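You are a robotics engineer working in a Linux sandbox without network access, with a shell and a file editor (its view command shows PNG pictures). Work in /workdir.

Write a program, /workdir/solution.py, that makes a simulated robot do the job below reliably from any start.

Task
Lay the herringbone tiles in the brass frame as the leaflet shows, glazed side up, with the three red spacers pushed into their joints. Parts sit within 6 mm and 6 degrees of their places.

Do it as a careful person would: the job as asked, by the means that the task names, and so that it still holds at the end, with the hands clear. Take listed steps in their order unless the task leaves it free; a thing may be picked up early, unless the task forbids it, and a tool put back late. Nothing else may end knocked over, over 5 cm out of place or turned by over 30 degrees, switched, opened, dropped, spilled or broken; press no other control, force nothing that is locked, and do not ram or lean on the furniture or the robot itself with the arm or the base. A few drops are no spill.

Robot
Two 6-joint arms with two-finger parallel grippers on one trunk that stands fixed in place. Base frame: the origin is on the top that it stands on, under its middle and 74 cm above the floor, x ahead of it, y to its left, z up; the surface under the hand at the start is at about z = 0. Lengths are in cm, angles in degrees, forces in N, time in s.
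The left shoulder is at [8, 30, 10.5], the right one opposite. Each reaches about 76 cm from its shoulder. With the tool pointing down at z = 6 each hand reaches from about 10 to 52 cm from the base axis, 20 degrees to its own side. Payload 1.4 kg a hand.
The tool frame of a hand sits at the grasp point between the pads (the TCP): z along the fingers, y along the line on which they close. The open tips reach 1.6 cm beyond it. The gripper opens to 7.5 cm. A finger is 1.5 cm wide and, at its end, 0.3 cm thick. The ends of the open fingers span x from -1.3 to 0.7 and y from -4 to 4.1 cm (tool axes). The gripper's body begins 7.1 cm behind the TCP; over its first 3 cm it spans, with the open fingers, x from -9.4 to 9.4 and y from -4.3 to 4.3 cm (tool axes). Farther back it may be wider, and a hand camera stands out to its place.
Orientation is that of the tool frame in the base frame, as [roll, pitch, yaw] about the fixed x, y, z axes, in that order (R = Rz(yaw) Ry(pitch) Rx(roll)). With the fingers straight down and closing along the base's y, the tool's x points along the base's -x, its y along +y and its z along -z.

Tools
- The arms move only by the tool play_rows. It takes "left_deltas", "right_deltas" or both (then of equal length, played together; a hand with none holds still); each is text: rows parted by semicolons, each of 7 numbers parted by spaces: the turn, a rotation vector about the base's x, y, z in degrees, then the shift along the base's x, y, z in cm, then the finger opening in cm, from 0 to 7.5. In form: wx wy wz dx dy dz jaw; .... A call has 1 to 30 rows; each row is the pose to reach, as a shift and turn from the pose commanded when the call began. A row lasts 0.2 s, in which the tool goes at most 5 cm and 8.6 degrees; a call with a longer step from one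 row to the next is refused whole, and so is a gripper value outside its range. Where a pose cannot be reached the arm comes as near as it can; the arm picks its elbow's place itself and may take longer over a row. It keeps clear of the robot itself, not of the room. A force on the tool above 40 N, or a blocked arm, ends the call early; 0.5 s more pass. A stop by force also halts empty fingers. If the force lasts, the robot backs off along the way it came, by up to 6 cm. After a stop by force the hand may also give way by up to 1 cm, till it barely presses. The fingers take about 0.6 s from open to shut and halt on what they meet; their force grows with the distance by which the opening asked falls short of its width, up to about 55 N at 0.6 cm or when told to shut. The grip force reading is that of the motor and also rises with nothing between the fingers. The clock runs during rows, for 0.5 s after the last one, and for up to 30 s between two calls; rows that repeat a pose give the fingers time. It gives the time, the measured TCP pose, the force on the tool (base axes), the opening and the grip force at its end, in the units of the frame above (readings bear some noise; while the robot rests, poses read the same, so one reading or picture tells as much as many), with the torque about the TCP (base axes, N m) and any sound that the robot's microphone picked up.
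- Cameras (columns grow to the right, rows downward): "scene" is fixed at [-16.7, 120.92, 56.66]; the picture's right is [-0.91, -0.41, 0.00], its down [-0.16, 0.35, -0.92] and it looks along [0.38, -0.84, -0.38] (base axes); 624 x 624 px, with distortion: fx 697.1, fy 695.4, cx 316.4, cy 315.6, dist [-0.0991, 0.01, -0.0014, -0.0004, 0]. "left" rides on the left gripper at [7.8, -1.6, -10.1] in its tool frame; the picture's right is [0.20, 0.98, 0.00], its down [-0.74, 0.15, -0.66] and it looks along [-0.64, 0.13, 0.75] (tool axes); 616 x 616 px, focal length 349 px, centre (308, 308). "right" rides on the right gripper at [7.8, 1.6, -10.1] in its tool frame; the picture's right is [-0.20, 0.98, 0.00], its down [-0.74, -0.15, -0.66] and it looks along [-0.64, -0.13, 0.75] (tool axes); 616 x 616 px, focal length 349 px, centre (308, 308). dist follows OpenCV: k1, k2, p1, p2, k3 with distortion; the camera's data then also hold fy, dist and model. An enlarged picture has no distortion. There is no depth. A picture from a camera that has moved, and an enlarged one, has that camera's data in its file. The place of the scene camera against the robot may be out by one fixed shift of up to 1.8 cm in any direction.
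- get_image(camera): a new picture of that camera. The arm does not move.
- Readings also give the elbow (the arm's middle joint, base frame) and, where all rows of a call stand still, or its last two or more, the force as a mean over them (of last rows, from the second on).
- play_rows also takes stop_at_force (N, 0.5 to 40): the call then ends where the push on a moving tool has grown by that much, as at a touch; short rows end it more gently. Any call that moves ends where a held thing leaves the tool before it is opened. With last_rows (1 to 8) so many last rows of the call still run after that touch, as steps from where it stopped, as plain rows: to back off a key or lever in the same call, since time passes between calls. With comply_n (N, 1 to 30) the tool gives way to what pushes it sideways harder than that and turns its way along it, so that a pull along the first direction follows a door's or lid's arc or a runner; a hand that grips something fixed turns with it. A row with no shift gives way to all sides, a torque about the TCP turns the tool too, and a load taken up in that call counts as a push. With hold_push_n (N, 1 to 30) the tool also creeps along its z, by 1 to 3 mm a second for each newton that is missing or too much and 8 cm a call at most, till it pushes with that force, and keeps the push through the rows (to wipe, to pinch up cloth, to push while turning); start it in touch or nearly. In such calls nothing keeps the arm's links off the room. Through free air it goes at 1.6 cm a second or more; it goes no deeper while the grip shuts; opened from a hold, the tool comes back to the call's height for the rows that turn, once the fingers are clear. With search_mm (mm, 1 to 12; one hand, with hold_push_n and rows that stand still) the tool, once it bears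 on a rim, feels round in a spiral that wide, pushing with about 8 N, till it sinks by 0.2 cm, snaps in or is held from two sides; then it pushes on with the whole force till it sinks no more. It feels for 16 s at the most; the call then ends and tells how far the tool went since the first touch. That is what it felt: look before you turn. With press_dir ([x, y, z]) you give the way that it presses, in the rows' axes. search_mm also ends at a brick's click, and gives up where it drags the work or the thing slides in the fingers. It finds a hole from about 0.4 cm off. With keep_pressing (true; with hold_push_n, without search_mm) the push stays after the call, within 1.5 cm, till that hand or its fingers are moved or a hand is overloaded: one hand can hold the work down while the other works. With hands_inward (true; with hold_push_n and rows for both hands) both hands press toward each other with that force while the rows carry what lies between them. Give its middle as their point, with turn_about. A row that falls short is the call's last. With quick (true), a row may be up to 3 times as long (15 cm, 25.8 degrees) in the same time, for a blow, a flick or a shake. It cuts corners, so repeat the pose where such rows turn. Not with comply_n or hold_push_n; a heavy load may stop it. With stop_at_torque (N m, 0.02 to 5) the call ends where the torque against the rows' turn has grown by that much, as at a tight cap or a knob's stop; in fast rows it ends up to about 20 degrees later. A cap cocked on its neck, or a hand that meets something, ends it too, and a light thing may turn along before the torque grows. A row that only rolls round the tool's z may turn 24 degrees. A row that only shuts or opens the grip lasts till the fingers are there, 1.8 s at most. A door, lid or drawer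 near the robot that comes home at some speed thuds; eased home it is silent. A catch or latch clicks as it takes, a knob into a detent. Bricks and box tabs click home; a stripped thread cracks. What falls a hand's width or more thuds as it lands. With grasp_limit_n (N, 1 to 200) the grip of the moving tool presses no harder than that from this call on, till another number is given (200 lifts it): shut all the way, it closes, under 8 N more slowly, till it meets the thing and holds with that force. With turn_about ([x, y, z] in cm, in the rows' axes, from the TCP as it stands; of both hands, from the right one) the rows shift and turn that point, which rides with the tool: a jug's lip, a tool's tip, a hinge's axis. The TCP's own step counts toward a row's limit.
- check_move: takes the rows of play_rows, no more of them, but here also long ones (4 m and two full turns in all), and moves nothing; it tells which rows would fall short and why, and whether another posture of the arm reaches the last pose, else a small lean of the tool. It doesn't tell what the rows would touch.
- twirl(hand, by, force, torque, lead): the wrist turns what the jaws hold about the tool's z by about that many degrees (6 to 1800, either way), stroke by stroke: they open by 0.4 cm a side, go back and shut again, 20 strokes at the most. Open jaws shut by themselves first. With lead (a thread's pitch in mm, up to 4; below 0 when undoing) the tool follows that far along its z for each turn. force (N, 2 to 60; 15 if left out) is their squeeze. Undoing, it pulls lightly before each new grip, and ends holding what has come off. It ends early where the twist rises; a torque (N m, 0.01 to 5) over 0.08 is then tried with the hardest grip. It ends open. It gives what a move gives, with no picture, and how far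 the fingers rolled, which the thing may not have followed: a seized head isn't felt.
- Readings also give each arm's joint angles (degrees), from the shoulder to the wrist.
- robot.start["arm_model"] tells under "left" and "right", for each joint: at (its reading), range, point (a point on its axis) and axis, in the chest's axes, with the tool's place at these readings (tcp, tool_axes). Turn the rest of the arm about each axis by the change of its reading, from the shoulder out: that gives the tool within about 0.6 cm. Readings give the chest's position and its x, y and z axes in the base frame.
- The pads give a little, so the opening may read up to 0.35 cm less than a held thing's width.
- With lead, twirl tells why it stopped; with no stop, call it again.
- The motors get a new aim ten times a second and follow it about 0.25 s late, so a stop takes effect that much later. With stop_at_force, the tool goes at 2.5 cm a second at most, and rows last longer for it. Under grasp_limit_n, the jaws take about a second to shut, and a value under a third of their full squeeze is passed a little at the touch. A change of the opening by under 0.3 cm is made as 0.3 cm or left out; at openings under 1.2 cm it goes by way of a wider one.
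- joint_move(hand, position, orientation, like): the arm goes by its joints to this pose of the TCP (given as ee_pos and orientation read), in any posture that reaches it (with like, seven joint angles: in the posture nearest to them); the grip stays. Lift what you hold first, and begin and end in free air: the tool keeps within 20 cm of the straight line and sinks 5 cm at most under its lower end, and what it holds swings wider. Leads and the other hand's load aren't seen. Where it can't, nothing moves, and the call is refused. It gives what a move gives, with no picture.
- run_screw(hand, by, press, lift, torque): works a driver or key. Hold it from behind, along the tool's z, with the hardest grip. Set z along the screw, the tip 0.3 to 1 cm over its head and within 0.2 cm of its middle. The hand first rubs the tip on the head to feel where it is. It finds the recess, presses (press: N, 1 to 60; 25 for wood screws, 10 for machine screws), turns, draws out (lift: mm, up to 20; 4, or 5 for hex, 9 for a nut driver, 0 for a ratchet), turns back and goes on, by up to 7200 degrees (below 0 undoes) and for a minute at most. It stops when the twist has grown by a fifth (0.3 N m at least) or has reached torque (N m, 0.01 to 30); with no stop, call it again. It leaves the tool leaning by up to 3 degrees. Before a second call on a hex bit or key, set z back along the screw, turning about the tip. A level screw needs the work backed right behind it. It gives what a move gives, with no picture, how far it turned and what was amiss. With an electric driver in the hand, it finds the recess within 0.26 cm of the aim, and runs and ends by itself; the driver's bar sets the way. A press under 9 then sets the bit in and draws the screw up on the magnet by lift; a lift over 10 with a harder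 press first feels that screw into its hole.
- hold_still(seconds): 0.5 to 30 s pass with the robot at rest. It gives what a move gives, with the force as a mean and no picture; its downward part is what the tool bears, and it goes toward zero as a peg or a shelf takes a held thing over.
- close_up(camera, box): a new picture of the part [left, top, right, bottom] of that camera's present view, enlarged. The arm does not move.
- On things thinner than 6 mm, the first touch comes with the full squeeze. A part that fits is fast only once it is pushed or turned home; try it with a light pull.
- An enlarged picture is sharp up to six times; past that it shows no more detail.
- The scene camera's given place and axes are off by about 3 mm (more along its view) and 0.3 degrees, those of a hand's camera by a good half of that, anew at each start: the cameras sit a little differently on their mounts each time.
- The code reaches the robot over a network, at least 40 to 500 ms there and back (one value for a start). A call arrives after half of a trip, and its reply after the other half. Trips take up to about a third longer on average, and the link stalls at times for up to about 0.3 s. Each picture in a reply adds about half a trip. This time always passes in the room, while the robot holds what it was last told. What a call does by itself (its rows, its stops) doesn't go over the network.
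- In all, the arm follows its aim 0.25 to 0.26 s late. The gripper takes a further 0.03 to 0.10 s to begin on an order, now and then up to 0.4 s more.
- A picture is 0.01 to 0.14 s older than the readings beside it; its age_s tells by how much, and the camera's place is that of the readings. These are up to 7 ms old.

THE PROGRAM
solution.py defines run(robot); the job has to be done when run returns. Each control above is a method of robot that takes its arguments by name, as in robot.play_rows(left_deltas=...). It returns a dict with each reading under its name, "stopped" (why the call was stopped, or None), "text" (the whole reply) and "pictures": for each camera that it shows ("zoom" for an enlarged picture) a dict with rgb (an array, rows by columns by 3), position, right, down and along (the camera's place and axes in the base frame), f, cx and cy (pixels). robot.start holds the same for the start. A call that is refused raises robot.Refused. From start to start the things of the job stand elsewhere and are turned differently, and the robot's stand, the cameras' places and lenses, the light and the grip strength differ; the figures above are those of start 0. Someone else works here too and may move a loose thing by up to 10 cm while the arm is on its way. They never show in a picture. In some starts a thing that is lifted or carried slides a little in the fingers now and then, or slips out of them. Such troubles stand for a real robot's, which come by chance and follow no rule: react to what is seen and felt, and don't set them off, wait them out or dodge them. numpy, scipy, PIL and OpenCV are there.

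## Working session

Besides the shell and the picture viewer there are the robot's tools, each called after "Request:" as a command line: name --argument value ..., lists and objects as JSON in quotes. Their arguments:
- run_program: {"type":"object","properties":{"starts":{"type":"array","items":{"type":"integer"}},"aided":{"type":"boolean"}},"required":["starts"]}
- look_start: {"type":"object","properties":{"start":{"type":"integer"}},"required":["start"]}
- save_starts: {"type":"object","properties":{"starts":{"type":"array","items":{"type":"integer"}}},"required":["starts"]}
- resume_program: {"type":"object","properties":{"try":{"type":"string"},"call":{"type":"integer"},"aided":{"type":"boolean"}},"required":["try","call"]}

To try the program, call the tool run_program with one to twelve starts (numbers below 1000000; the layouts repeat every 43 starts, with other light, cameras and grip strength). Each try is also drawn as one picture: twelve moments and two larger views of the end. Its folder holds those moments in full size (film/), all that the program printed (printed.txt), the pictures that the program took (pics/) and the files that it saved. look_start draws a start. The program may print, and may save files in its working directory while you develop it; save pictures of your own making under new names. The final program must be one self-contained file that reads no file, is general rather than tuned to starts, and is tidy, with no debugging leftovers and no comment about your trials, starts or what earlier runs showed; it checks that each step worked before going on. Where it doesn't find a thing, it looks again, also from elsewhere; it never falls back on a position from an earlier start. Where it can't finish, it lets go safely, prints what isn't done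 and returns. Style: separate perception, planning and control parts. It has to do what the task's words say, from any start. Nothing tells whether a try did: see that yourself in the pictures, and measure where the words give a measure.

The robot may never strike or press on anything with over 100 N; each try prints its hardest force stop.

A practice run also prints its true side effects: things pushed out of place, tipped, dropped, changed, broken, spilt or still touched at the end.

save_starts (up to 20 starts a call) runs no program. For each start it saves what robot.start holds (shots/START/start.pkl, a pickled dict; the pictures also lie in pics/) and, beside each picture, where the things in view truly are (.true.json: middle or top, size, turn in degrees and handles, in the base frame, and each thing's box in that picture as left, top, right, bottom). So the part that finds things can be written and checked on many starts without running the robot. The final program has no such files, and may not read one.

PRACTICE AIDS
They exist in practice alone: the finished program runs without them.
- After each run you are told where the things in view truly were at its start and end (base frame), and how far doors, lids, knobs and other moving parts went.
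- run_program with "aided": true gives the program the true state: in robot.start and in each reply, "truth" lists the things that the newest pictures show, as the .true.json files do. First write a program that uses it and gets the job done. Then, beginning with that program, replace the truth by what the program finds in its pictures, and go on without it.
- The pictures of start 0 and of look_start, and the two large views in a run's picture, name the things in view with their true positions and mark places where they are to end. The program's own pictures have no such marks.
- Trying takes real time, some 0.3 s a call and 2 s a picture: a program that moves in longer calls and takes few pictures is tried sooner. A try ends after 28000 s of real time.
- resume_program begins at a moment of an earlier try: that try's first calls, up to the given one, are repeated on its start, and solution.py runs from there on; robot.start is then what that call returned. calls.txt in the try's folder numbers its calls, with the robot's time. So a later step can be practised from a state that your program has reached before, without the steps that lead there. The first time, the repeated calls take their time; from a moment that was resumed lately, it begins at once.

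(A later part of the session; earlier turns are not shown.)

```bash
cd /workdir; sed -n 45,170p src/p2_pictures.py; cat src/p3_shapes.py
```

```text
    pixels, depth = camera.project(points)
    if (depth > 0.5).sum() >= 3:
        corners = np.clip(pixels[depth > 0.5] - 0.5, -5000, 5000).round().astype(np.int32)
        cv2.fillConvexPoly(mask, cv2.convexHull(corners), value)


def grow(mask, pixels):
    shape = cv2.getStructuringElement(cv2.MORPH_ELLIPSE, (2 * pixels + 1, 2 * pixels + 1))
    return cv2.dilate(mask.astype(np.uint8), shape).astype(bool)


def blobs(mask, least_area):
    """The pixel positions of each connected part of a mask."""
    count, labels, stats, _ = cv2.connectedComponentsWithStats(mask.astype(np.uint8))
    for k in range(1, count):
        x, y, w, h, area = stats[k]
        if area >= least_area:
            yield np.argwhere(labels[y:y + h, x:x + w] == k)[:, ::-1] + [x + 0.5, y + 0.5]


class Optics:
    """What is learnt about one hand's camera: its colour cast and how it sits on the gripper."""

    def __init__(self, side):
        self.side, self.gains, self.mount = side, np.ones(3, np.float32), nominal_mount(side)

    def calibrate(self, pictures):
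        self.balance_on_wood(pictures)
        self.aim_at_fingertips([p for p in pictures if p.gap > WIDE_OPEN - 0.05])

    def balance_on_wood(self, pictures):
        logs = np.log(np.vstack([cv2.blur(p.raw[:260], (5, 5))[::4, ::4].reshape(-1, 3) for p in pictures]) + 3.0)
        logs = logs[(logs[:, 1] > np.log(80)) & (logs.max(1) < np.log(250))]
        casts, cast = logs - logs[:, 1:2], WOOD_CAST
        for reach in (0.16, 0.1, 0.06, 0.04):
            near = norm(casts - cast) < reach
            cast = np.median(casts[near], axis=0) if near.sum() > 100 else cast
        self.gains = np.exp(WOOD_CAST - cast).astype(np.float32)

    def aim_at_fingertips(self, pictures):
        """Moves the mount so that the open fingers' tips fall where the pictures show them."""
        nominal = pictures[0].lens.at(nominal_mount(self.side))
        expected = nominal.project(TIP_MARKS)[0]
        found = [[tip for p in pictures if (tip := find_fingertip(p.raw, at)) is not None] for at in expected]
        seen = np.array([np.median(tips, axis=0) if tips else at for tips, at in zip(found, expected)])
        weight = np.array([[2.0 if tips else 0.2] for tips in found])

        def misfit(step):
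            pixels = nominal.at(nominal.pose.nudged(step)).project(TIP_MARKS)[0]
            return np.r_[((pixels - seen) * weight).ravel(), step / np.repeat([0.12, 0.3], 3)]

        self.mount = nominal.pose.nudged(least_squares(misfit, np.zeros(6)).x)


def find_fingertip(rgb, expected):
    """The middle of the last bit of a dark finger, if it stands out from what is behind it."""
    u, v = expected.astype(int)
    grey = cv2.resize(rgb[v - 16:v + 22, u - 20:u + 20].mean(2).astype(np.float32), None, fx=4, fy=4,
                      interpolation=cv2.INTER_CUBIC)
    dark, light = np.percentile(grey[-40:], 12), np.median(grey[:80])
    if light < 1.5 * dark or np.percentile(grey[:24], 5) < (dark + light) / 2:
        return None
    parts = [b for b in blobs(grey < (dark + light) / 2, 1200) if b[:, 1].max() > len(grey) - 2]
    if len(parts) != 1 or not 12 < np.ptp(parts[0][:640, 1]) < 56:
        return None
    return parts[0][:640].mean(0) / 4 + [u - 20, v - 16]


class Picture:
    """A hand camera's picture with the state of the robot at that moment."""

    def __init__(self, data, optics, angles, gap):
        self.raw, self.optics, self.side = np.asarray(data["rgb"]), optics, optics.side
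        self.lens = Camera(Pose(), data["f"], (data["cx"], data["cy"]))
        self.angles, self.q, self.gap = angles, angles[optics.side], gap

    def camera(self, tool):
        return self.lens.at(tool @ self.optics.mount)

    @cached_property
    def rgb(self):
        return cv2.GaussianBlur(self.raw.astype(np.float32), (0, 0), 0.6) * self.optics.gains

    @cached_property
    def tones(self):
        """Red and blue against green, and brightness, as logarithms; blown-out pixels are white."""
        logs = np.log(cv2.GaussianBlur(self.rgb, (0, 0), 0.7) + 3)
        keep = np.clip((252.0 - self.raw.min(2)) / 12, 0, 1).astype(np.float32)
        return (logs[..., 0] - logs[..., 1]) * keep, (logs[..., 2] - logs[..., 1]) * keep, logs[..., 1]

    @cached_property
    def yellowness(self):
        return (self.rgb[..., 0] + self.rgb[..., 1]) / 2 - self.rgb[..., 2]

    @cached_property
    def redness(self):
        return self.rgb @ np.array([1, -2, 1], np.float32)

    @cached_property
    def level(self):
        """The brightness of the table, or of the picture where little of the table shows."""
        red, blue, bright = self.tones
        wood = (np.hypot(red - WOOD_CAST[0], blue - WOOD_CAST[2]) < 0.07) & self.clear
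        return np.median(bright[wood if wood.sum() > 3000 else self.clear])

    @cached_property
    def colours(self):
        red, blue, bright = self.tones
        lit = bright > self.level - 0.55
        grey = (red - blue < 0.2) & (red - blue > -0.2) & (np.abs(red) < 0.11)
        return {"teal": (red < -0.16) & (blue > -0.2) & (blue < 0.25) & (bright > np.log(18)),
                "white": grey & lit,
                "bright": grey & (bright > self.level + 0.2),
                "grey": grey,
                "green": red < -0.16,
                "wood": (np.abs(red - WOOD_CAST[0]) < 0.1) & (np.abs(blue - WOOD_CAST[2]) < 0.11),
                "red": (self.redness > 0.3 * self.rgb[..., 1] + 4) & (red > 0.25),
                "brass": (blue < -0.36) & (red < 0.25) & (red > 0.0) & (bright > self.level - 0.9)}

    @cached_property
    def fingers(self):
        mask = np.zeros(self.raw.shape[:2], np.uint8)
        for hull in gripper_hulls(self.gap):
            fill_hull(mask, self.camera(Pose()), hull)
        return grow(mask, int(3 * self.lens.f / 350))


# ======================================================================================
# Perception: the spacers
# ======================================================================================

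def ring(radius, z):
    return about_z(np.arange(0.0, 360, 15)) @ [radius * 1.004, 0, z]


class Spacer:
    """A spacer; its pose lies under the middle of the flange, z up the knob, x along the T's stem."""
    KNOB, HEIGHT, FLANGE, BLADE = 0.8, 2.0, 1.4, 0.8
    GOOD_FIT, FAIR_FIT = 0.045, 0.1
    MIDDLE = np.array([0.0, 0.0, 0.7])
    BODY = [np.vstack([ring(FLANGE, 0), ring(FLANGE, 0.2), ring(KNOB, 0.4)]),
            np.vstack([ring(KNOB, 0), ring(KNOB, HEIGHT - 0.1), ring(KNOB - 0.1, HEIGHT)]),
            np.vstack([grid([-0.12, 0.12], [-0.9, 0.9], [0, -0.45]), grid([-0.05, 0.05], [-0.8, 0.8], [-BLADE])]),
            np.vstack([grid([0, 0.9], [-0.12, 0.12], [0, -0.45]), grid([0, 0.8], [-0.05, 0.05], [-BLADE])])]
    MARK = [grid([-0.125, 0.125], [-0.55, 0.55], [HEIGHT]), grid([0, 0.58], [-0.125, 0.125], [HEIGHT])]

    def __init__(self, pose):
        self.pose = pose
        self.measured, self.turn_known = False, False
        self.sightings, self.weight, self.junction = 0, 0.0, None

    def __str__(self):
        return "spacer"

    @property
    def middle(self):
        return self.pose.apply(self.MIDDLE)

    def sighted(self, middle, weight):
        """Takes a rough sighting into the mean of such, unless the pose has been measured."""
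        self.sightings += 1
        if not self.measured:
            self.weight = 0.7 * self.weight + weight
            self.pose = self.pose.shifted((middle - self.middle) * weight / self.weight)

    def boxes(self, pose=None, margin=0.0):
        pose = pose or self.pose
        if not self.measured:
            return [Box(pose.raised(self.MIDDLE[2]), np.full(3, 1.6 + margin))]
        return [Box(pose @ Pose([0, 0, z]), np.array(half) + margin) for z, half in
                ((0.12, (1.3, 1.3, 0.15)), (1.0, (0.75, 0.75, 1.0)), (-0.4, (0.8, 0.8, 0.4)))]


def outline(mask, strength, unknown, count):
    """Points on a mask's border, set on the steepest fall of strength, away from unknown pixels."""
    contours = cv2.findContours(mask.astype(np.uint8), cv2.RETR_EXTERNAL, cv2.CHAIN_APPROX_NONE)[0]
    points = np.vstack([contour[:, 0] for contour in contours]) + 0.5
    inside = (points > 3).all(1) & (points < np.array(mask.shape[::-1]) - 3).all(1)
    points = points[inside & (sample(grow(unknown, 3).astype(np.uint8), points, 0) == 0)]
    points = points[::max(1, len(points) // count)]
    if not len(points):
        return points
    soft = cv2.GaussianBlur(mask.astype(np.float32), (0, 0), 2.5)
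    normals = -unit(np.stack([sample(slope, points) for slope in np.gradient(soft)[::-1]], 1))
    fall = -np.gradient(sample(strength, points[:, None] + np.arange(-3, 3.1, 0.5)[:, None] * normals[:, None]), axis=1)
    return points + (0.5 * refine_peak(fall, fall[:, 1:-1].argmax(1) + 1) - 3)[:, None] * normals


def match_outline(camera, pose, parts, pixels):
    """Pairs outline pixels with the nearest sides of some convex parts' joint silhouette."""
    options = []
    for part in parts:
        corners = camera.project(pose.apply(part))[0]
        hull = cv2.convexHull(corners.astype(np.float32), returnPoints=False)[:, 0]
        starts, ends = hull, np.roll(hull, -1)
        sides = corners[ends] - corners[starts]
        normals = unit(sides)[:, ::-1] * [1, -1]
        distances = pixels @ normals.T - (corners[starts] * normals).sum(1)
        k = distances.argmax(1)
        along = ((pixels - corners[starts[k]]) * sides[k]).sum(1) / np.maximum(norm(sides[k]) ** 2, 1e-9)
        points = part[starts[k]] + np.clip(along, 0, 1)[:, None] * (part[ends[k]] - part[starts[k]])
        options.append(np.column_stack([distances.max(1), points, normals[k]]))
    options = np.array(options)
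    best = options[options[:, :, 0].argmin(0), np.arange(len(pixels))]
    return Match(best[:, 1:4], pixels, best[:, 4:], None, None)


class SpacerSight:
    """The red outline and the white T of a spacer in an enlarged picture."""

    def __init__(self, picture, camera, middle, unknown):
        self.camera, self.unknown = camera, unknown
        centre, depth = camera.project(middle)
        self.scale = camera.f / depth
        parts = [(norm(blob - centre).min(), blob) for blob in
                 blobs(picture.colours["red"] & ~unknown, 0.5 * self.scale ** 2)]
        nearest = min((distance for distance, _ in parts), default=np.inf)
        self.shown = nearest < 2.0 * self.scale
        if not self.shown:
            return
        pixels = np.vstack([blob for distance, blob in parts if distance < nearest + 0.7 * self.scale])
        self.centre = pixels.mean(0)
        self.mask = np.zeros(unknown.shape, bool)
        self.mask[tuple(pixels.astype(int).T[::-1])] = True
        mark = self.find_mark(picture)
        self.mask |= grow(mark, 3)
        self.rim = outline(self.mask, picture.redness, unknown, 160)
        self.mark = outline(mark, picture.rgb[..., 1], unknown, 50) if mark.any() else np.zeros((0, 2))
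        self.shown = len(self.rim) > 30

    def find_mark(self, picture):
        """The pale patch that has red nearly all round it."""
        closed = ~grow(~grow(self.mask, int(0.2 * self.scale)), int(0.2 * self.scale))
        pale = closed & ~self.mask & ~self.unknown & (picture.rgb[..., 1] > 1.5 * np.median(picture.rgb[self.mask, 1]))
        mark = np.zeros(pale.shape, bool)
        for blob in sorted(blobs(pale, 0.05 * self.scale ** 2), key=len, reverse=True):
            mark[tuple(blob.astype(int).T[::-1])] = True
            around = grow(mark, 4) & ~grow(mark, 2) & ~self.unknown
            if around.any() and self.mask[around].mean() > 0.7:
                break
            mark[:] = False
        return mark

    def refine(self, pose, rounds, use_mark=True, sure=(1.5, 60.0)):
        """Fits a pose to the sight; sure tells how far, in cm and degrees, it may be from the start."""
        start, prior = pose, np.diag(np.repeat(sure, 3) ** -2.0)
        sets = [(Spacer.BODY, self.rim)] + [(Spacer.MARK, self.mark)] * (use_mark and len(self.mark) > 0)
        for tolerance in self.scale * np.geomspace(0.3, 0.035, rounds):
            information, pull = prior.copy(), -prior @ start.step_to(pose)
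            misses = []
            for parts, pixels in sets:
                errors, points, slopes = edge_errors(self.camera, pose, match_outline(self.camera, pose, parts, pixels))
                rows = motion_slopes(points, slopes, pose.p)
                weights = 1 / (1 + (errors / tolerance) ** 2) / tolerance ** 2
                information += rows.T @ (rows * weights[:, None])
                pull -= rows.T @ (weights * errors)
                misses.append(np.minimum(np.abs(errors) / self.scale, 0.2).mean())
            pose = pose.nudged(np.linalg.solve(information, pull))
        return sum(misses) + self.contradiction(pose), pose

    def contradiction(self, pose):
        """A cost for silhouette that isn't red, and for a T that shows or not against the pose."""
        model = np.zeros(self.mask.shape, np.uint8)
        for part in Spacer.BODY:
            fill_hull(model, self.camera, pose.apply(part))
        bare = ((model > 0) & ~self.mask & ~self.unknown).sum() / max(model.sum(), 1)
        top = pose.apply(UP * Spacer.HEIGHT)
        facing = 90 - angle_between(pose.R[:, 2], self.camera.pose.p - top)
        hidden = sample((~self.unknown).astype(np.uint8), self.camera.project(top)[0][None], 0)[0] == 0
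        wrong = facing < 0 if len(self.mark) else facing > 25 and not hidden
        return 0.3 * bare + 0.1 * wrong

    def search(self):
        """The best pose from starts in all attitudes."""
        middle = self.camera.pose.p + self.camera.rays(self.centre) * self.camera.f / self.scale
        turns = [about_z(way) @ about_y(tilt) for tilt, count in ((0, 1), (35, 6), (70, 8), (108, 12), (150, 4))
                 for way in np.linspace(0, 360, count, endpoint=False)]
        rough = sorted((self.refine(Pose(middle - turn @ Spacer.MIDDLE, turn), 5, use_mark=False) for turn in turns),
                       key=lambda rated: rated[0])
        distinct = []
        for _, pose in rough:
            if len(distinct) < 3 and all(angle_between(pose.R[:, 2], other.R[:, 2]) > 15 for other in distinct):
                distinct.append(pose)
        turned = [self.refine(pose @ Pose(R=about_z(yaw)), 7) for pose in distinct for yaw in np.arange(0.0, 360, 45)]
        return self.refine(min(turned, key=lambda rated: rated[0])[1], 10)


# ======================================================================================
# Perception: large things, found in all the survey's pictures at once
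# ======================================================================================

Patch = namedtuple("Patch", "feature z x y weight")
FRAME_LOOK = [Patch("brass", 2.0, (-half, half), (-half, half), weight)
              for half, weight in ((12.4, -1), (11.1, 3), (10.1, -3), (8.8, 1))]
RACK_LOOK = [Patch("light", 1.9, (-2.25, 2.25), (-7.5, 7.5), 1)] + [
    Patch("light", 1.9, (-0.8, 0.8), (y - 0.8, y + 0.8), -8.8) for y in (-5, 0, 5)]
LEAFLET_LOOK = [Patch("print", 0, (0, 2), (-24, 24), -1), Patch("print", 0, (0, 2), (-21, 21), 2),
                Patch("print", 0, (-2, 0), (-21, 21), -1), Patch("print", 9, (4.2, 6.2), (-25, 25), -1),
                Patch("print", 9, (4.2, 6.2), (-21, 21), 2)]
CARTON_LOOK = [Patch("green", 8.1, (0, 3), (-7.6, 7.6), 1), Patch("green", 8.1, (-3, 0), (-7.6, 7.6), -1),
               Patch("grey", 1.7, (0, 2), (-10, 10), -1), Patch("grey", 1.7, (0, 2), (-7.6, 7.6), 2),
               Patch("grey", 1.7, (-2, 0), (-7.6, 7.6), -1)]
RACK_BOXES = [Box(Pose([0, 0, 0.95]), (2.3, 7.55, 0.95))]
LEAFLET_BOXES = [Box(Pose(R=about_y(30.0)) @ Pose([0.5, 0, 15.3]), (0.6, 21.3, 15.5)),
                 Box(Pose([14.0, 0, 7.0]), (5.5, 21.3, 7.0))]
CARTON_BOXES = [Box(Pose([5.5, 0, 7.0]), (5.8, 8.8, 7.2))]
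CHART_CELL, CHART_X, CHART_Y = 0.3, np.arange(-4, 80, 0.3), np.arange(-84, 84, 0.3)


def feature_image(picture, feature):
    colours = picture.colours
    if feature == "light":
        light = np.clip(picture.tones[2] - picture.level, -0.7, 0.15)
        return np.where(colours["red"], -0.7, np.where(colours["wood"] | (light < -0.6), light, -0.15)) / 0.7
    if feature == "print":
        return (colours["grey"] | colours["green"] | colours["red"]) * 2.0 - 1
    return colours[feature] * 2.0 - 1


def chart(views, feature, z, known):
    """A feature as it shows on a level, averaged over the views; known boxes are left out."""
    cells = grid(CHART_X, CHART_Y, [z])
    total, weights = np.zeros(len(cells)), np.zeros(len(cells))
    for view in views:
        picture, _, camera = view
        shown = (picture.clear & ~covered(view, known)).astype(np.uint8)
        pixels, depth = camera.project(cells)
        seen = np.flatnonzero((depth > 2) & (pixels > 0).all(1) & (pixels < len(shown)).all(1))
        weight = sample(shown, pixels[seen], 0) * (30 / norm(cells[seen] - camera.pose.p)) ** 3
        total[seen] += weight * sample(feature_image(picture, feature).astype(np.float32), pixels[seen])
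        weights[seen] += weight
    return (total / (weights + 0.01)).reshape(len(CHART_X), -1).astype(np.float32)


def find_large_thing(views, look, known, near=None):
    """The pose on the table at which a look fits best, facing the robot, and how well, up to 1."""
    charts = {key: chart(views, *key, known) for key in {patch[:2] for patch in look}}
    reach = int(max(np.hypot(np.abs(patch.x).max(), np.abs(patch.y).max()) for patch in look) / CHART_CELL) + 1
    offsets = grid(*[np.arange(-reach, reach + 1) * CHART_CELL] * 2, [0])
    places = grid(CHART_X, CHART_Y, [0])
    allowed = True if near is None else norm(places - near) < 45

    def rate(yaw):
        x, y, _ = (offsets @ about_z(yaw)).T
        score, most = 0, 0
        for key, values in charts.items():
            kernel = sum(patch.weight * np.clip(np.minimum(x - patch.x[0], patch.x[1] - x) / CHART_CELL + 0.5, 0, 1)
                         * np.clip(np.minimum(y - patch.y[0], patch.y[1] - y) / CHART_CELL + 0.5, 0, 1)
                         for patch in look if patch[:2] == key).reshape(2 * reach + 1, -1).astype(np.float32)
            score = score + cv2.filter2D(values, -1, kernel, borderType=cv2.BORDER_CONSTANT).ravel()
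            most += np.abs(kernel).sum()
        score = np.where(allowed, score / most, -1)
        return score.max(), yaw, places[score.argmax()]

    best = max(map(rate, np.arange(-44.0, 45, 4)), key=lambda rated: rated[0])
    for turn in (2, 1):
        best = max([best, rate(best[1] - turn), rate(best[1] + turn)], key=lambda rated: rated[0])
    return flat_pose(*best[2], best[1]), best[0]
```

```bash
cd /workdir; cat src/p4_belief.py src/p5_world.py
```

```text
# ======================================================================================
# Perception: the joint estimate of the arms' errors and the things' poses
# ======================================================================================

def spread(shift, turn, height=0.01, tilt=0.05):
    """The variances of a pose that is mostly free to slide and turn on a level."""
    return np.array([shift, shift, height, tilt, tilt, turn]) ** 2


class Belief:
    """A Kalman filter over both arms' calibrations and the poses of the frame and the tiles."""
    WOBBLE = np.repeat([0.1, 0.25], 3) ** 2

    def __init__(self, calibration=None):
        self.calibration = calibration or {side: Calibration(side) for side in SIGN}
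        self.bodies = []
        self.covariance = np.diag(np.tile(Calibration.SPREAD ** 2, 2))

    def rows(self, part):
        size = len(Calibration.SPREAD)
        if isinstance(part, str):
            return np.arange(size) + size * list(SIGN).index(part)
        return np.arange(6) + 2 * size + 6 * self.bodies.index(part)

    def add(self, body, variances):
        self.bodies.append(body)
        self.covariance = np.pad(self.covariance, (0, 6))
        self.loosen(body, variances)

    def remove(self, body):
        rows = self.rows(body)
        self.covariance = np.delete(np.delete(self.covariance, rows, 0), rows, 1)
        self.bodies.remove(body)

    def loosen(self, part, variances):
        rows = self.rows(part)
        self.covariance[rows, rows] += variances

    def relate(self, side, q, bodies):
        """How the poses of a tool and some bodies depend on the state, and their covariance."""
        link = np.zeros((6 + 6 * len(bodies), len(self.covariance)))
        link[:6, self.rows(side)] = self.calibration[side].jacobian(q)
        for k, body in enumerate(bodies):
            link[6 * k + 6:6 * k + 12, self.rows(body)] = np.eye(6)
        covariance = link @ self.covariance @ link.T
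        covariance[:6, :6] += np.diag(self.WOBBLE)
        return link, covariance

    def absorb(self, link, before, change, after):
        """Takes over a change of the linked values and of their covariance."""
        gain = self.covariance @ link.T @ np.linalg.inv(before)
        step = gain @ change
        self.covariance = self.covariance - gain @ (before - after) @ gain.T
        self.covariance = (self.covariance + self.covariance.T) / 2
        for side, calibration in self.calibration.items():
            calibration.values = calibration.values + step[self.rows(side)]
        for body in self.bodies:
            body.pose = body.pose.nudged(step[self.rows(body)])

    def doubts(self, side, q, bodies):
        """How unsure each body's place is, in cm, as seen from a tool."""
        covariance, tool = self.relate(side, q, bodies)[1], self.calibration[side].true_pose(q)
        for k, body in enumerate(bodies):
            relative = np.zeros((3, len(covariance)))
            relative[:, :3], relative[:, 6 * k + 6:6 * k + 9] = -np.eye(3), np.eye(3)
            relative[:, 3:6] = np.radians(np.cross(np.eye(3), body.pose.p - tool.p))
            yield np.sqrt(np.trace(relative @ covariance @ relative.T))

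    def difference(self, old, new):
        """The link, covariance and value of the difference between two tiles' poses."""
        link = np.zeros((6, len(self.covariance)))
        link[:, self.rows(new)], link[:, self.rows(old)] = np.eye(6), -np.eye(6)
        covariance = link @ self.covariance @ link.T + np.diag(spread(0.1, 1.0, 0.1, 1.0))
        return link, covariance, old.pose.step_to(new.aligned(old.pose))

    def surprise(self, old, new):
        """How unlikely it is that two tiles are the same one."""
        _, covariance, difference = self.difference(old, new)
        return difference @ np.linalg.solve(covariance, difference)

    def merge(self, old, new):
        link, covariance, difference = self.difference(old, new)
        self.absorb(link, covariance, -difference, np.zeros((6, 6)))
        self.remove(new)



    def try_level(self, tile, level):
        """Sets a tile flat with its face on a level, unless the estimate speaks against it."""
        link = np.zeros((3, len(self.covariance)))
        link[:, self.rows(tile)[2:5]] = np.eye(3)
        covariance = link @ self.covariance @ link.T + np.diag([0.01, 0.05, 0.05]) ** 2
        error = tile.pose.step_to(flat_pose(*tile.pose.p[:2], level, tile.pose.yaw))[2:5]
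        if error @ np.linalg.solve(covariance + np.diag([0.1, 0.8, 0.8]) ** 2, error) > 12:
            return False
        self.absorb(link, covariance, error, np.zeros((3, 3)))
        return True

# ======================================================================================
# Perception: the map of the table
# ======================================================================================

View = namedtuple("View", "picture tool camera")
ARROW_CORNERS = grid([10.7, 12.9], [-2.0, 2.0], [BOARD_TOP]) * np.array([[1, 1, 1], [1, 1, 1], [1, 0.15, 1], [1, 0.15, 1]])


class World:
    """Everything that the pictures have shown so far."""
    SAME_TILE = 22.0

    def __init__(self):
        self.belief = Belief()
        self.frame = None
        self.fixtures, self.spacers, self.decoys = [], [], []
        self.table = None
        self.surveyed = False

    @property
    def tiles(self):
        return [body for body in self.belief.bodies if isinstance(body, Tile)]

    def obstacles(self, without=()):
        things = [thing for thing in self.belief.bodies + self.spacers if thing not in without]
        return self.fixtures + [box for thing in things for box in thing.boxes()]

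    def ground(self, point, without=()):
        """The height of the board, rack or flat tile at a place; zero on the bare table."""
        tops = [box.corners[:, 2].max() for box in self.obstacles(self.spacers + list(without))
                if box.half[0] > 1 and box.distance([*point[:2], box.pose.p[2]]) < 0.1]
        return max([top for top in tops if top < 4], default=0.0)

    def take_off(self, thing):
        if thing in self.spacers:
            self.spacers.remove(thing)
        elif thing in self.tiles:
            self.belief.remove(thing)

    def put_on(self, thing):
        """Enters a thing that has been let go at its pose; it sinks onto what lies below."""
        if isinstance(thing, Spacer):
            self.spacers.append(thing)
            return
        level = TILE_THICK + self.ground(thing.pose.p)
        thing.pose, thing.flat = flat_pose(*thing.pose.p[:2], level, thing.pose.yaw), False
        self.belief.add(thing, spread(0.3, 3.0, 0.4, 6.0))

    def disturb(self, thing):
        """Notes that a thing has been touched."""
        if thing in self.spacers:
            thing.measured = False
        elif thing in self.tiles:
            thing.flat = False
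            self.belief.loosen(thing, spread(0.4, 5.0, 0.3, 4.0))

    def survey(self, pictures):
        """Builds the map from pictures of the whole table; tells whether the frame is in it."""
        self.belief, self.frame, self.fixtures, self.spacers = Belief(), None, [], []
        for picture in pictures:
            self.digest(picture)
        if not self.find_large_things([self.predict(picture) for picture in pictures]):
            return False
        self.belief = Belief(self.belief.calibration)
        self.belief.add(self.frame, spread(2.0, 3.0))
        for picture in pictures + pictures:
            self.digest(picture)
        self.find_large_things([self.predict(picture) for picture in pictures])
        corners = np.vstack([box.corners for box in self.obstacles(self.spacers)] + [np.zeros((1, 3))])
        self.table = cv2.convexHull(corners[:, :2].astype(np.float32))
        for tile in self.tiles:
            self.belief.loosen(tile, spread(0.1, 1.0))
        self.surveyed = True
        return True

    def find_large_things(self, views):
        if self.frame is None:
            pose, score = find_large_thing(views, FRAME_LOOK, [])
            if score < 0.35:
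                return False
            turns = [pose @ Pose(R=about_z(yaw)) for yaw in (0.0, 90.0, -90.0, 180.0)]
            self.frame = Frame(max(turns, key=lambda turned: sum(red_at(view, turned.apply(ARROW)) for view in views)))
        known = self.frame.boxes(margin=0.3) + [box for tile in self.tiles if tile.sightings > 1 for box in tile.boxes()]
        self.fixtures = []
        for look, boxes, least in ((LEAFLET_LOOK, LEAFLET_BOXES, 0.4), (CARTON_LOOK, CARTON_BOXES, 0.4),
                                   (RACK_LOOK, RACK_BOXES, 0.18)):
            pose, score = find_large_thing(views, look, known + self.fixtures,
                                           self.frame.pose.p if look is RACK_LOOK else None)
            if score > least:
                self.fixtures += [Box(pose @ box.pose, box.half) for box in boxes]
        return True

    def predict(self, picture):
        return view_of(picture, self.belief.calibration[picture.side].true_pose(picture.q))

    def digest(self, picture, held=None):
        """Brings the map up to date with a picture; gives its view and the things seen in it."""
        guess = self.predict(picture)
        carried = held.boxes(guess.tool @ held.pose, 0.15) if held else []
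        blockers = self.fixtures + carried
        bodies = self.belief.bodies
        near = [body for body, doubt in zip(bodies, self.belief.doubts(picture.side, picture.q, bodies))
                if (doubt < 1.3 or body is self.frame) and in_sight(guess, body)]
        steps, seen, result = self.fit(guess, near, {}, blockers)
        new = self.discover(view_of(picture, guess.tool.nudged(steps.get(None, np.zeros(6)))),
                            [box for body in seen if body is not self.frame
                             for box in body.boxes(body.pose.nudged(steps[body]), 0.1)] + blockers)
        if new:
            steps, seen, result = self.fit(guess, seen + new, steps, blockers)
        view = view_of(picture, guess.tool.nudged(steps.get(None, np.zeros(6))))
        before = self.frame.pose if self.frame else None
        if result:
            self.belief.absorb(*result)
        for tile in new:
            if tile not in seen:
                self.belief.remove(tile)
        seen = self.merge_twins(seen, [tile for tile in new if tile in seen])
        for body in seen:
            body.sightings += 1
        self.forget_missing(view, [body for body in near if body not in seen], seen, blockers)
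        self.level_tiles(seen)
        if self.frame:
            self.drift(self.frame.pose @ before.inverse)
            seen += self.note_spacers(view, held.boxes(view.tool @ held.pose, 0.4) if held else [])
        return view, seen

    def drift(self, move):
        """Keeps the things outside the filter in their places relative to the frame."""
        for thing in self.fixtures + self.spacers:
            thing.pose = move @ thing.pose

    def fit(self, view, bodies, steps, blockers):
        """Fits bodies to a picture, leaving out those that it doesn't bear out."""
        picture = view.picture
        while bodies:
            link, covariance = self.belief.relate(picture.side, picture.q, bodies)
            start = np.concatenate([steps.get(part, np.zeros(6)) for part in [None] + bodies])
            fit = fit_edges(picture, view.tool, bodies, covariance, start, (0.7, 0.35, 0.14), blockers)
            found = dict(zip([None] + bodies, fit.step.reshape(-1, 6)))
            camera = picture.camera(view.tool.nudged(found[None]))
            good = [body for body, support in zip(bodies, fit.support)
                    if body.borne_out(support, picture, camera, body.pose.nudged(found[body]), blockers)]
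            if len(good) == len(bodies):
                return found, bodies, (link, covariance, fit.step, fit.covariance)
            bodies = good
        return {}, [], None

    def discover(self, view, explained):
        """Adds the tiles that seem to lie where the picture has colour that nothing explains."""
        picture, camera, colours = view.picture, view.camera, view.picture.colours
        unknown = covered(view, explained) | ~picture.clear | grow(colours["red"], 2)
        board = covered(view, self.frame.boxes(margin=0.2) if self.frame else [])
        masks = {"teal": colours["teal"], "white": np.where(board, colours["bright"], colours["white"])}

        def face_level(pixel):
            return TILE_THICK + self.ground(camera.on_level(pixel, LAID_TOP), [t for t in self.tiles if not t.slot])

        new = []
        for colour, mask in masks.items():
            for tile in find_tiles(camera, colour, mask, unknown, face_level):
                raised = tile.pose.p[2] > TILE_THICK + 0.1
                if not on_table(tile.pose.p) or (raised and not self.surveyed):
                    continue
                if not plain_view(camera, tile.pose.p) and any(
                        old.sightings > 1 and not old.like(tile) and overlap(old, tile) for old in self.tiles):
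                    continue
                if raised or wood_around(picture, camera, tile, unknown | board) > (0.3 if self.frame else 0.55):
                    tile.flat = not self.surveyed
                    self.belief.add(tile, spread(8.0, 30.0) if tile.flat else spread(8.0, 30.0, 0.6, 8.0))
                    new.append(tile)
        return new

    def merge_twins(self, seen, new):
        """Joins newly found tiles with the known ones that they are."""
        while True:
            pairs = [(self.belief.surprise(old, tile), old, tile) for tile in new for old in self.tiles
                     if old.like(tile) and old not in seen]
            surprise, old, tile = min(pairs, key=lambda pair: pair[0], default=(np.inf, None, None))
            if surprise > self.SAME_TILE:
                return seen
            self.belief.merge(old, tile)
            new.remove(tile)
            seen[seen.index(tile)] = old

    def forget_missing(self, view, unseen, seen, blockers):
        """Drops tiles from the map whose place the picture shows to be empty or taken."""
        others = [box for body in seen for box in body.boxes()]
        for tile in [body for body in unseen if body is not self.frame]:
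            shown, share = colour_share(view.picture, view.camera, tile, tile.pose, blockers + others)
            if shown > 0.5 and share < 0.4 and plain_view(view.camera, tile.pose.p):
                self.belief.remove(tile)
        for tile in [tile for tile in self.tiles if tile not in seen]:
            if any(overlap(tile, other) for other in seen if other is not self.frame):
                self.belief.remove(tile)

    def level_tiles(self, seen):
        """Takes a tile to lie flat once its estimate agrees with that."""
        for tile in [body for body in seen if body is not self.frame and not body.flat]:
            tile.flat = self.belief.try_level(tile, TILE_THICK + self.ground(tile.pose.p, [tile]))

    def arrow(self, view):
        mask = np.zeros(view.picture.raw.shape[:2], np.uint8)
        fill_hull(mask, view.camera, self.frame.pose.apply(ARROW_CORNERS))
        return grow(mask, 2)

    def note_spacers(self, view, carried):
        """Follows the red blobs that have a spacer's size; gives the spacers that show."""
        picture, camera = view.picture, view.camera
        unknown = ~picture.clear | covered(view, carried) | self.arrow(view)
        seen = []
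        for blob in blobs(picture.colours["red"] & ~unknown, 14):
            centre = blob.mean(0)
            middle = camera.on_level(centre, 1.5 + self.ground(camera.on_level(centre, 2.6)))
            distance, depth = norm(middle - camera.pose.p), camera.project(middle)[1]
            area = len(blob) * depth ** 3 / distance / camera.f ** 2
            if not (1.5 < area < 11 and on_table(middle) and camera.elevation(middle) > 13):
                continue
            if any(box.hides(camera.pose.p, middle) for box in self.fixtures) or any(
                    norm(decoy - middle) < 2.5 for decoy in self.decoys):
                continue
            misses = {spacer: norm(np.cross(spacer.middle - camera.pose.p, camera.rays(centre)))
                      for spacer in self.spacers if spacer not in seen and norm(spacer.middle - middle) < 5}
            spacer = min(misses, key=misses.get, default=None)
            if spacer is None or misses[spacer] > 1.9:
                spacer = Spacer(Pose(middle - Spacer.MIDDLE))
                self.spacers.append(spacer)
            spacer.sighted(middle, min(area, 5.0) ** 2 / distance ** 4)
            seen.append(spacer)
        for spacer in [spacer for spacer in self.spacers if spacer not in seen]:
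            if self.shows_empty(view, spacer.middle, unknown):
                self.spacers.remove(spacer)
        return seen

    def shows_empty(self, view, middle, unknown):
        """Whether a place is in plain view with nothing red about it."""
        points = middle + grid(*[[-0.9, 0, 0.9]] * 3)
        pixels, depth = view.camera.project(points)
        return (depth.min() > 2 and depth.max() < 50 and view.camera.elevation(middle) > 20
                and sample((~unknown).astype(np.uint8), pixels, 0).all()
                and not any(box.hides(view.camera.pose.p, middle + UP * 0.5) for box in self.fixtures)
                and sample(view.picture.colours["red"].astype(np.uint8), pixels, 0).mean() < 0.1)

    def measure_spacer(self, spacer, view):
        """Finds a resting spacer's full pose in an enlarged view; tells whether it is one."""
        sight = SpacerSight(view.picture, view.camera, spacer.middle, ~view.picture.clear | self.arrow(view))
        if not sight.shown:
            return False
        cost, pose = sight.refine(spacer.pose, 10) if spacer.turn_known else (np.inf, None)
        if cost > Spacer.GOOD_FIT:
            cost, pose = sight.search()
        if cost > Spacer.FAIR_FIT or not -0.8 < pose.apply(np.vstack(Spacer.BODY))[:, 2].min() < 3.2:
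            return False
        spacer.pose, spacer.measured, spacer.turn_known = pose, True, len(sight.mark) > 10
        return True


def view_of(picture, tool):
    return View(picture, tool, picture.camera(tool))


def covered(view, boxes):
    """The part of a view that some boxes take up."""
    mask = np.zeros(view.picture.raw.shape[:2], np.uint8)
    for box in boxes:
        fill_hull(mask, view.camera, box.corners)
    return mask > 0


def red_at(view, point):
    pixels, depth = view.camera.project(point + grid([-0.6, 0, 0.6], [-0.6, 0, 0.6], [0]))
    return (sample(view.picture.colours["red"].astype(np.uint8), pixels, 0) * (depth > 2)).mean()


def on_table(point):
    """Whether a place lies in the work area that the two arms share out."""
    return -12 < point[0] < 75 and abs(point[1]) < 82


def plain_view(camera, point):
    """Whether a place is seen near and steeply enough that glare doesn't change its colour."""
    return camera.elevation(point) > 27 and norm(point - camera.pose.p) < 50


def overlap(tile, other):
    return (other.boxes()[0].distance(tile.pose.apply(tile.face() - UP * TILE_THICK / 2)) < -0.3).any()


def in_sight(view, body):
    pixels, depth = view.camera.project(body.pose.apply(np.concatenate(body.edges(UP))[::4, 0]))
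    inside = (depth > 2) & (pixels > 0).all(1) & (pixels < len(view.picture.raw)).all(1)
    return inside.sum() > 3 and view.camera.elevation(body.pose.p) > 14 and norm(body.pose.p - view.camera.pose.p) < 75


def wood_around(picture, camera, tile, unknown):
    """The share of bare table among what shows around a tile."""
    border = np.concatenate(tile.edges(None))
    pixels = camera.project(tile.pose.apply(border[:, 0] + 1.6 * border[:, 2] - UP * TILE_THICK))[0]
    shown = sample((~unknown).astype(np.uint8), pixels, 0) > 0
    return sample(picture.colours["wood"].astype(np.uint8), pixels[shown], 0).mean() if shown.any() else 0.0


def measure_held_tile(picture, tile):
    """Finds how a tile sits between the fingers; its pose is in the tool's axes."""
    covariance = np.diag(np.r_[[1e-3] * 6, 0.6, 0.08, 0.3, 1.5, 6.0, 1.5] ** 2)
    starts = [np.zeros(6)] + [np.array([x, 0, z, 0, pitch, 0]) for x, z, pitch in
                              grid([0, -1, 1], [0, 0.4], [0, -10, 10, -22, 22])[1:]]
    for start in starts:
        fit = fit_edges(picture, Pose(), [tile], covariance, np.r_[np.zeros(6), start], (0.6, 0.3, 0.12))
        pose, support = tile.pose.nudged(fit.step[6:]), fit.support[0]
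        if support.share > 0.75 and tile.borne_out(support, picture, picture.camera(Pose()), pose, []):
            tile.pose = pose
            return True
    return False


def measure_held_spacer(picture, spacer):
    """Finds how a spacer sits between the fingers, from an enlarged picture."""
    sight = SpacerSight(picture, picture.camera(Pose()), spacer.middle, picture.fingers)
    if not sight.shown:
        return False
    cost, pose = sight.refine(spacer.pose, 10, sure=(0.25, 10.0)) if spacer.turn_known else (np.inf, None)
    if cost > Spacer.GOOD_FIT:
        cost, pose = min((cost, pose), sight.search(), key=lambda rated: rated[0])
    if cost > Spacer.FAIR_FIT:
        return False
    spacer.pose, spacer.measured, spacer.turn_known = pose, True, len(sight.mark) > 10
    return True
```

```bash
cd /workdir; cat src/p6_clearance.py src/p7_transfers.py
```

```text
# ======================================================================================
# Planning: keeping clear, ways and viewpoints
# ======================================================================================

ROBOT_BOXES = [Box(Pose([-1.0, 0, 20]), (5.8, 5.0, 20))] + [
    Box(Pose(shoulder(side) * [1, 1, 0] + [0, 0, half[2]]), half)
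    for side in SIGN for half in ((4.0, 10.3, 0.5), (4.0, 4.0, 4.0))]
LEAST_JOINT_MARGIN = 2.5
HOVER = 4.5


@lru_cache
def gripper_probes(side, gap):
    """Points on the gripper and its camera, in the tool's axes, and the room that each needs."""
    points = []
    for z in (TIP, 1.3, 1.0, 0.6, 0.1, -0.6, -1.4, -2.4, -3.6, -5.0, -6.6):
        low, high, thick = (np.interp(-z, -FINGER[:, 0], FINGER[:, k]) for k in (1, 2, 3))
        sides = [gap / 2 + thick] + [gap / 2] * (z > -1)
        points.append(grid(np.linspace(low, high, 4 if z > -3 else 6), sides + [-y for y in sides], [z]))
    points.append(grid(np.linspace(-9.4, 1.2, 6), np.linspace(-4.3, 4.3, 5), [-7.1, -10.1]))
    points.append(nominal_mount(side).apply(grid([-2.1, 0, 2.1], [-2.1, 0, 2.1], [0, -2.4])))
    points = np.vstack(points)
    return points, np.interp(-points[:, 2], [-1.0, 0, 3, 7], [0.12, 0.15, 0.4, 0.7])


class Room:
    """The free space for one arm: its calibration and what stands in its way."""

    def __init__(self, side, world, angles, without=()):
        self.side, self.calibration = side, world.belief.calibration[side]
        self.boxes = world.obstacles(without) + ROBOT_BOXES
        other = next(name for name in SIGN if name != side)
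        hand = Box(tool_pose(other, angles[other]) @ Pose([0.3, 0, -6.0]), (10.5, 5.0, 8.0))
        self.other_arm = [hand] + [Box(Pose(centre), [0.8 * radius] * 3)
                                   for centre, radius in zip(*arm_balls(other, angles[other]))]

    def margin(self, poses):
        return joint_margin(self.calibration.angles_for(poses))

    def clearance(self, poses, gap, load=None, with_other_arm=False):
        """The room to spare, at each of an array of tool poses; negative where something touches."""
        probes, needs = gripper_probes(self.side, gap)
        centres, radii = arm_balls(self.side, self.calibration.angles_for(poses))
        hand = poses.apply(probes)
        folded = (norm(hand[:, -80:, None] - centres[:, None, :8]) - radii[:8]).min((1, 2))
        points = np.concatenate([hand, centres[:, 4:]] + ([] if load is None else [poses.apply(load)]), 1)
        needs = np.r_[needs, radii[4:] + 0.5, np.zeros(points.shape[1] - len(needs) - len(radii) + 4)]
        spare = np.minimum((points[..., 2] - needs).min(1), folded + 0.5)
        low, high = (points - needs[:, None]).min(1), (points + needs[:, None]).max(1)
        for box in self.boxes + self.other_arm * with_other_arm:
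            corners = box.corners
            near = ((low < corners.max(0) + 3) & (high > corners.min(0) - 3)).all(1)
            if near.any():
                spare[near] = np.minimum(spare[near], (box.distance(points[near]) - needs).min(1))
        return np.minimum(spare, 3.0)

    def column_clearance(self, pose, gap):
        """The room to spare on the way straight down to a pose."""
        return self.clearance(pose.shifted(UP * np.array([[0], [0.7], [1.5], [3], [HOVER]])), gap).min()

    def route(self, start, goal, gap, load=None):
        """Joint readings along a clear way from a posture to a tool pose, or None."""
        end = self.calibration.angles_for(goal)
        if joint_margin(end) < 0.5:
            return None
        ends = self.clearance(self.calibration.true_pose(np.array([start, end])), gap, load, True)
        wanted, best = min(1.2, ends.min() - 0.15), (-0.3, None)
        for stops in self.detours(start, end):
            if joint_margin(np.array(stops[1:])).min() < 0.5:
                continue
            way = np.vstack([sweep(self.side, a, b) for a, b in zip(stops, stops[1:])])
            spare = self.clearance(self.calibration.true_pose(way), gap, load, True).min()
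            if spare >= wanted:
                return way
            best = max(best, (spare, way), key=lambda rated: rated[0])
        return best[1]

    def detours(self, start, end):
        def lifted(q, height):
            return joint_angles(self.side, tool_pose(self.side, q).raised(height))

        def tucked(q, radius=24):
            return np.r_[q[0], joint_angles(self.side, polar_pose(self.side, 0, radius, 16, 0, 10))[1:5], q[5]]

        yield [start, end]
        for first, last in ((3, 0), (0, 3), (3, 3), (7, 7)):
            yield [start, lifted(start, first), lifted(end, last), end]
        for height, radius in ((0, 24), (3, 24), (3, 32), (3, 17)):
            up, over = lifted(start, height), lifted(end, height)
            yield [start, up, tucked(start, radius), over, end]
            yield [start, up, tucked(end, radius), over, end]
            yield [start, up, tucked(start, radius), tucked(end, radius), over, end]


def sweep(side, start, end):
    """Postures between two, in which the tool's height and reach change evenly."""
    first, last = tool_pose(side, start), tool_pose(side, end)
    count = int(max(np.abs(end - start).max() / 3, norm(last.p - first.p) / 1.5)) + 1
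    share = np.linspace(0, 1, count + 1)[1:, None]
    plain = start + share * (end - start)
    turret = about_z(-SIGN[side] * np.r_[start[0], plain[:, 0]])
    a, b = (first.p - shoulder(side)) @ turret[0], (last.p - shoulder(side)) @ turret[-1]
    places = shoulder(side) + (turret[1:] @ (a + share * (b - a))[..., None])[..., 0]
    even = joint_angles(side, Pose(places, tool_pose(side, plain).R))
    return even if joint_margin(even).min() > 0.5 and np.abs(even - plain).max() < 40 else plain


@lru_cache
def open_view(side):
    """A hand's camera in the tool's axes, and where its picture shows past the open fingers."""
    camera, mask = Camera(nominal_mount(side), 35.0, (31, 31)), np.zeros((62, 62), np.uint8)
    for hull in gripper_hulls(WIDE_OPEN):
        fill_hull(mask, camera, hull)
    mask[[0, 1, -2, -1]], mask[:, [0, 1, -2, -1]] = 1, 1
    return camera, (mask == 0).astype(np.uint8)


def viewpoints(rooms, points, avoid=(), favourite=None):
    """Arms and tool poses, best first, from which points show; avoid lists camera places tried."""
    middle, options = points.mean(0), []
    for side, room in rooms.items():
        ahead, z, yaw, lean = grid([-22, -14, -8, -3, 1, 4, 7], [6.5, 10, 14], np.arange(-105, 106, 35), [0, 15, 30]).T
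        turned = heading(middle - shoulder(side)) + yaw
        places = middle + about_z(turned)[:, :, 0] * ahead[:, None] + UP * (z + 0.1 * lean)[:, None]
        poses = Pose(places, hand_turn(turned, lean))
        camera, shown = open_view(side)
        pixels, depth = camera.project(poses.inverse.apply(points))
        eyes = (poses @ camera.pose).p
        cost = (norm(eyes - middle) / 10 + np.maximum(angle_between(eyes - middle, UP) - 30, 0) / 14 + np.abs(yaw) / 200
                + 4 * (1 - (sample(shown, pixels, 0) * (depth > 3)).mean(1)) + 0.8 * (side != favourite)
                + sum(3 * np.exp(-(angle_between(eyes - middle, eye - middle) / 25) ** 2) for eye in avoid))
        options += [(cost[k], side, poses[k], eyes[k]) for k in np.flatnonzero(room.margin(poses) > 5)]
    for _, side, pose, eye in sorted(options, key=lambda option: option[0]):
        tall = [box for box in rooms[side].boxes if box.corners[:, 2].max() > 6]
        if (not any(box.hides(eye, points).mean() > 0.3 for box in tall)
                and rooms[side].clearance(Pose.stack([pose]), WIDE_OPEN)[0] > 1.5):
            yield side, pose

# ======================================================================================
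# Planning: grasps and transfers
# ======================================================================================

GRIP_DEPTH = 0.7
TILE_OPENINGS, TILE_RELEASE = (6.4, 5.8, 5.35), 5.35
SPACER_OPENINGS, SPACER_RELEASE = (3.4, 2.6), 3.2

# A grasp is the tool's pose in the thing's axes; lean is its angle from square to the thing.
Hold = namedtuple("Hold", "side grasp lean opening cost")
# The target is the thing's pose as it is let go; final tells whether that is at its goal.
Transfer = namedtuple("Transfer", "hold target final cost")


@lru_cache
def tile_grasps(long):
    """Grasps across a tile's width, with their leans and costs."""
    yaw, lean, offset = grid([0, 180] if long else [0, 90, 180, 270], [0, 8, 16, 24, 32, 40, -10, -22],
                             [0, -1.5, 1.5, -2.8, 2.8] if long else [0, -0.9, 0.9]).T
    turns = hand_turn(yaw, lean)
    corners = Pose(R=turns).apply(grid(FINGER[0, 1:3], [0], [TIP]))
    places = about_z(yaw)[:, :, 0] * offset[:, None] - corners.mean(1)
    places[:, 2] = -GRIP_DEPTH - np.abs(lean) / 400 - corners[:, :, 2].min(1)
    return Pose(places, turns), lean, np.where(lean < 0, -lean / 12, (lean / 20) ** 2) + np.abs(offset) * 0.9


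@lru_cache
def spacer_grasps():
    """Grasps across a spacer's knob, as low as the flange allows, with their leans and costs."""
    leans = np.array([0, 15, 30, 42, 56, 68, 78, 90, 104, -15, -30, -45, -60, -70, -80, -92, -104])
    finger = gripper_probes("left", 2 * Spacer.KNOB)[0]
    places = []
    for lean in leans:
        turn = hand_turn(0.0, lean)
        pad = turn @ [0.1, 0, TIP - (0.5 if abs(lean) < 50 else 0.35)]
        near = finger @ turn.T - pad
        places.append(UP * max(1.15, 0.55 - near[norm(near[:, :2]) < Spacer.FLANGE + 0.1, 2].min()) - pad)
    yaw, k = grid(np.arange(0, 360, 10), np.arange(len(leans))).T
    lean = leans[k.astype(int)]
    return Pose(R=about_z(yaw)) @ Pose(np.array(places)[k.astype(int)], hand_turn(0.0, lean)), lean, np.abs(lean) / 30


def strain(room, poses):
    """A cost for tool poses, and the hover above them, that lie near the joints' ends."""
    margin = np.minimum(room.margin(poses), room.margin(poses.raised(HOVER)))
    return np.where(margin > LEAST_JOINT_MARGIN, np.maximum(16 - margin, 0) ** 2 / 80, np.inf)


def find_holds(rooms, thing, pose, angles=None, banned=()):
    """The ways to take a thing that lies at a pose; banned lists tool poses that have failed."""
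    tile = isinstance(thing, Tile)
    grasps, leans, costs = tile_grasps(thing.long) if tile else spacer_grasps()
    tools, holds = pose @ grasps, []
    for side, room in rooms.items():
        cost = costs + strain(room, tools)
        for failed in banned:
            cost = cost + 4 * (norm(tools.p - failed.p) < 1.3) * (np.abs(tools.R - failed.R).max((1, 2)) < 0.3)
        if angles:
            away = np.abs(room.calibration.angles_for(tools.raised(HOVER)) - angles[side]).max(1)
            cost = cost + np.minimum(away, 14) / 14
        left = np.flatnonzero(np.isfinite(cost) & (tools.R[:, 2, 2] < -0.55))
        for rank, opening in enumerate(TILE_OPENINGS if tile else SPACER_OPENINGS):
            if not len(left):
                break
            spare = np.min([room.clearance(tools[left].raised(height), opening) for height in (0, 1.2, HOVER)], 0)
            holds += [Hold(side, grasps[k], leans[k], opening, cost[k] + 0.7 * rank + 3 * max(0.15 - room_left, 0))
                      for k, room_left in zip(left, spare) if room_left >= 0]
            left = left[spare < 0]
    return holds


def release_pose(room, thing, grasp, goal):
    """The lowest pose of a thing above its goal at which the fingers can open, or None."""
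    tile = isinstance(thing, Tile)
    for drop in np.arange(0.04, 1.15, 0.06) if tile else [0.0]:
        tool = (goal @ grasp).raised(drop)
        if room.clearance(Pose.stack([tool]), TILE_RELEASE if tile else SPACER_RELEASE)[0] >= 0.04 * tile:
            clear = room.column_clearance(tool, TILE_RELEASE if tile else SPACER_RELEASE) >= 0
            return goal.raised(drop) if clear else None
    return None


def direct_transfer(rooms, thing, holds, goals):
    """The best way to take a thing straight to one of its goal's equivalent poses, or None."""
    options = []
    for side, room in rooms.items():
        own = [hold for hold in holds if hold.side == side and (isinstance(thing, Tile) or -32 < hold.lean < 22)]
        for goal in goals if own else []:
            strains = strain(room, goal @ Pose.stack([hold.grasp for hold in own]))
            options += [(hold.cost + extra, hold, goal) for hold, extra in zip(own, strains) if np.isfinite(extra)]
    for cost, hold, goal in sorted(options, key=lambda option: option[0])[:60]:
        if target := release_pose(rooms[hold.side], thing, hold.grasp, goal):
            return Transfer(hold, target, True, cost)
    return None


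def free_spots(world, thing):
    """Places on the bare table, and how much room there is around each."""
    spots = grid(np.arange(6, 52, 2.0), np.arange(-60, 61, 2.0), [0.5])
    room = np.min([box.distance(spots) for box in world.obstacles([thing]) + ROBOT_BOXES], 0)
    inside = np.array([cv2.pointPolygonTest(world.table, (x, y), True) for x, y, _ in spots])
    room = np.minimum(room, inside + 3)
    return spots[room > 2.8] * [1, 1, 0], room[room > 2.8]


def footprint_room(room, thing, pose):
    """The distance from a thing at a pose to the nearest other thing."""
    points = pose.apply(thing.face(0) - UP * 0.6 if isinstance(thing, Tile) else np.vstack(Spacer.BODY)[::3])
    return min(box.distance(points).min() for box in room.boxes)


def resting_choices(thing, hold):
    """The leans of the tool at which a held thing can be set down, with a cost for each.

    A spacer that is let go at under about 50 degrees rights itself; else it has to be laid down.
    """
    if isinstance(thing, Tile):
        return [(hold.lean, 0.0)]
    leans = np.clip(hold.lean, [-26, -15, 0, 0], [38, 30, 20, 8])
    choices = {lean: abs(hold.lean - lean) / 18 for lean in leans if abs(hold.lean - lean) < 53}
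    lying = hold.lean - np.sign(hold.lean) * 108
    return list(choices.items()) + [(lying, 14.0)] * bool(-26 < lying < 42)


def staged_transfer(world, rooms, thing, holds, goals):
    """The best way to set a thing down where it can be taken up better, or None."""
    tile = isinstance(thing, Tile)
    spots, space = free_spots(world, thing)
    if not len(spots):
        return None
    reach = {side: norm(spots[:, :2] - shoulder(side)[:2]) for side in SIGN}
    stretch = {side: norm(goals[0].p[:2] - shoulder(side)[:2]) for side in SIGN}
    onward = np.min([np.maximum(np.abs(reach[side] - 31) - 7, 0) ** 2 / 30 + np.maximum(stretch[side] - 44, 0) ** 2 / 25
                     for side in SIGN], 0)
    onward = onward + np.maximum((7.5 if tile and thing.long else 6.0) - space, 0) * 0.6
    options = []
    for side, room in rooms.items():
        kinds = {}
        for hold in sorted((hold for hold in holds if hold.side == side), key=lambda hold: -hold.cost):
            kinds[hold.lean] = hold
        near = np.argsort(onward + np.maximum(reach[side] - 44, 0) / 4 + np.maximum(24 - reach[side], 0) / 4)[:120]
        k, turn = grid(near, np.arange(-90, 91, 30)).T
        k = k.astype(int)
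        yaw = heading(spots[k] - shoulder(side)) + turn
        for hold in kinds.values():
            for lean, extra in resting_choices(thing, hold):
                poses = set_down(thing, spots[k], hand_turn(yaw, lean) @ hold.grasp.R.T)
                cost = hold.cost + extra + onward[k] + strain(room, poses @ hold.grasp) + np.abs(turn) / 200
                if extra > 10:
                    cost += (90 - np.abs(turn)) / 30 + np.abs(reach[side][k] - 30) / 4
                options += [(cost[i], hold, poses[i]) for i in np.argsort(cost)[:150] if np.isfinite(cost[i])]
    fallback, trials = None, 0
    for cost, hold, pose in sorted(options, key=lambda option: option[0])[:400]:
        room = rooms[hold.side]
        if (footprint_room(room, thing, pose) < (1.2 if tile else 1.8)
                or room.column_clearance(pose @ hold.grasp, TILE_OPENINGS[0] if tile else SPACER_OPENINGS[0]) < 0):
            continue
        transfer, trials = Transfer(hold, pose, False, cost + 5), trials + 1
        if not tile or direct_transfer(rooms, thing, find_holds(rooms, thing, pose), goals):
            return transfer
        fallback = fallback or transfer
        if trials > 8:
            break
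    return fallback


def set_down(thing, spots, turns):
    """Poses of a thing that just touch the table at some spots."""
    shape = thing.boxes(Pose())[0].corners if isinstance(thing, Tile) else np.vstack(Spacer.BODY)
    lowest = Pose(R=turns).apply(shape)[..., 2].min(-1)
    return Pose(spots + UP * (0.05 - lowest)[..., None], turns)


def plan_transfer(world, rooms, thing, holds, goals, final=True):
    """The next move of a thing on the way to its goal, or only to a handy place; None if there is none."""
    direct = direct_transfer(rooms, thing, holds, goals) if final else None
    if direct and direct.cost < 6.5:
        return direct
    staged = staged_transfer(world, rooms, thing, holds, goals)
    return min(filter(None, (direct, staged)), key=lambda transfer: transfer.cost, default=None)
```

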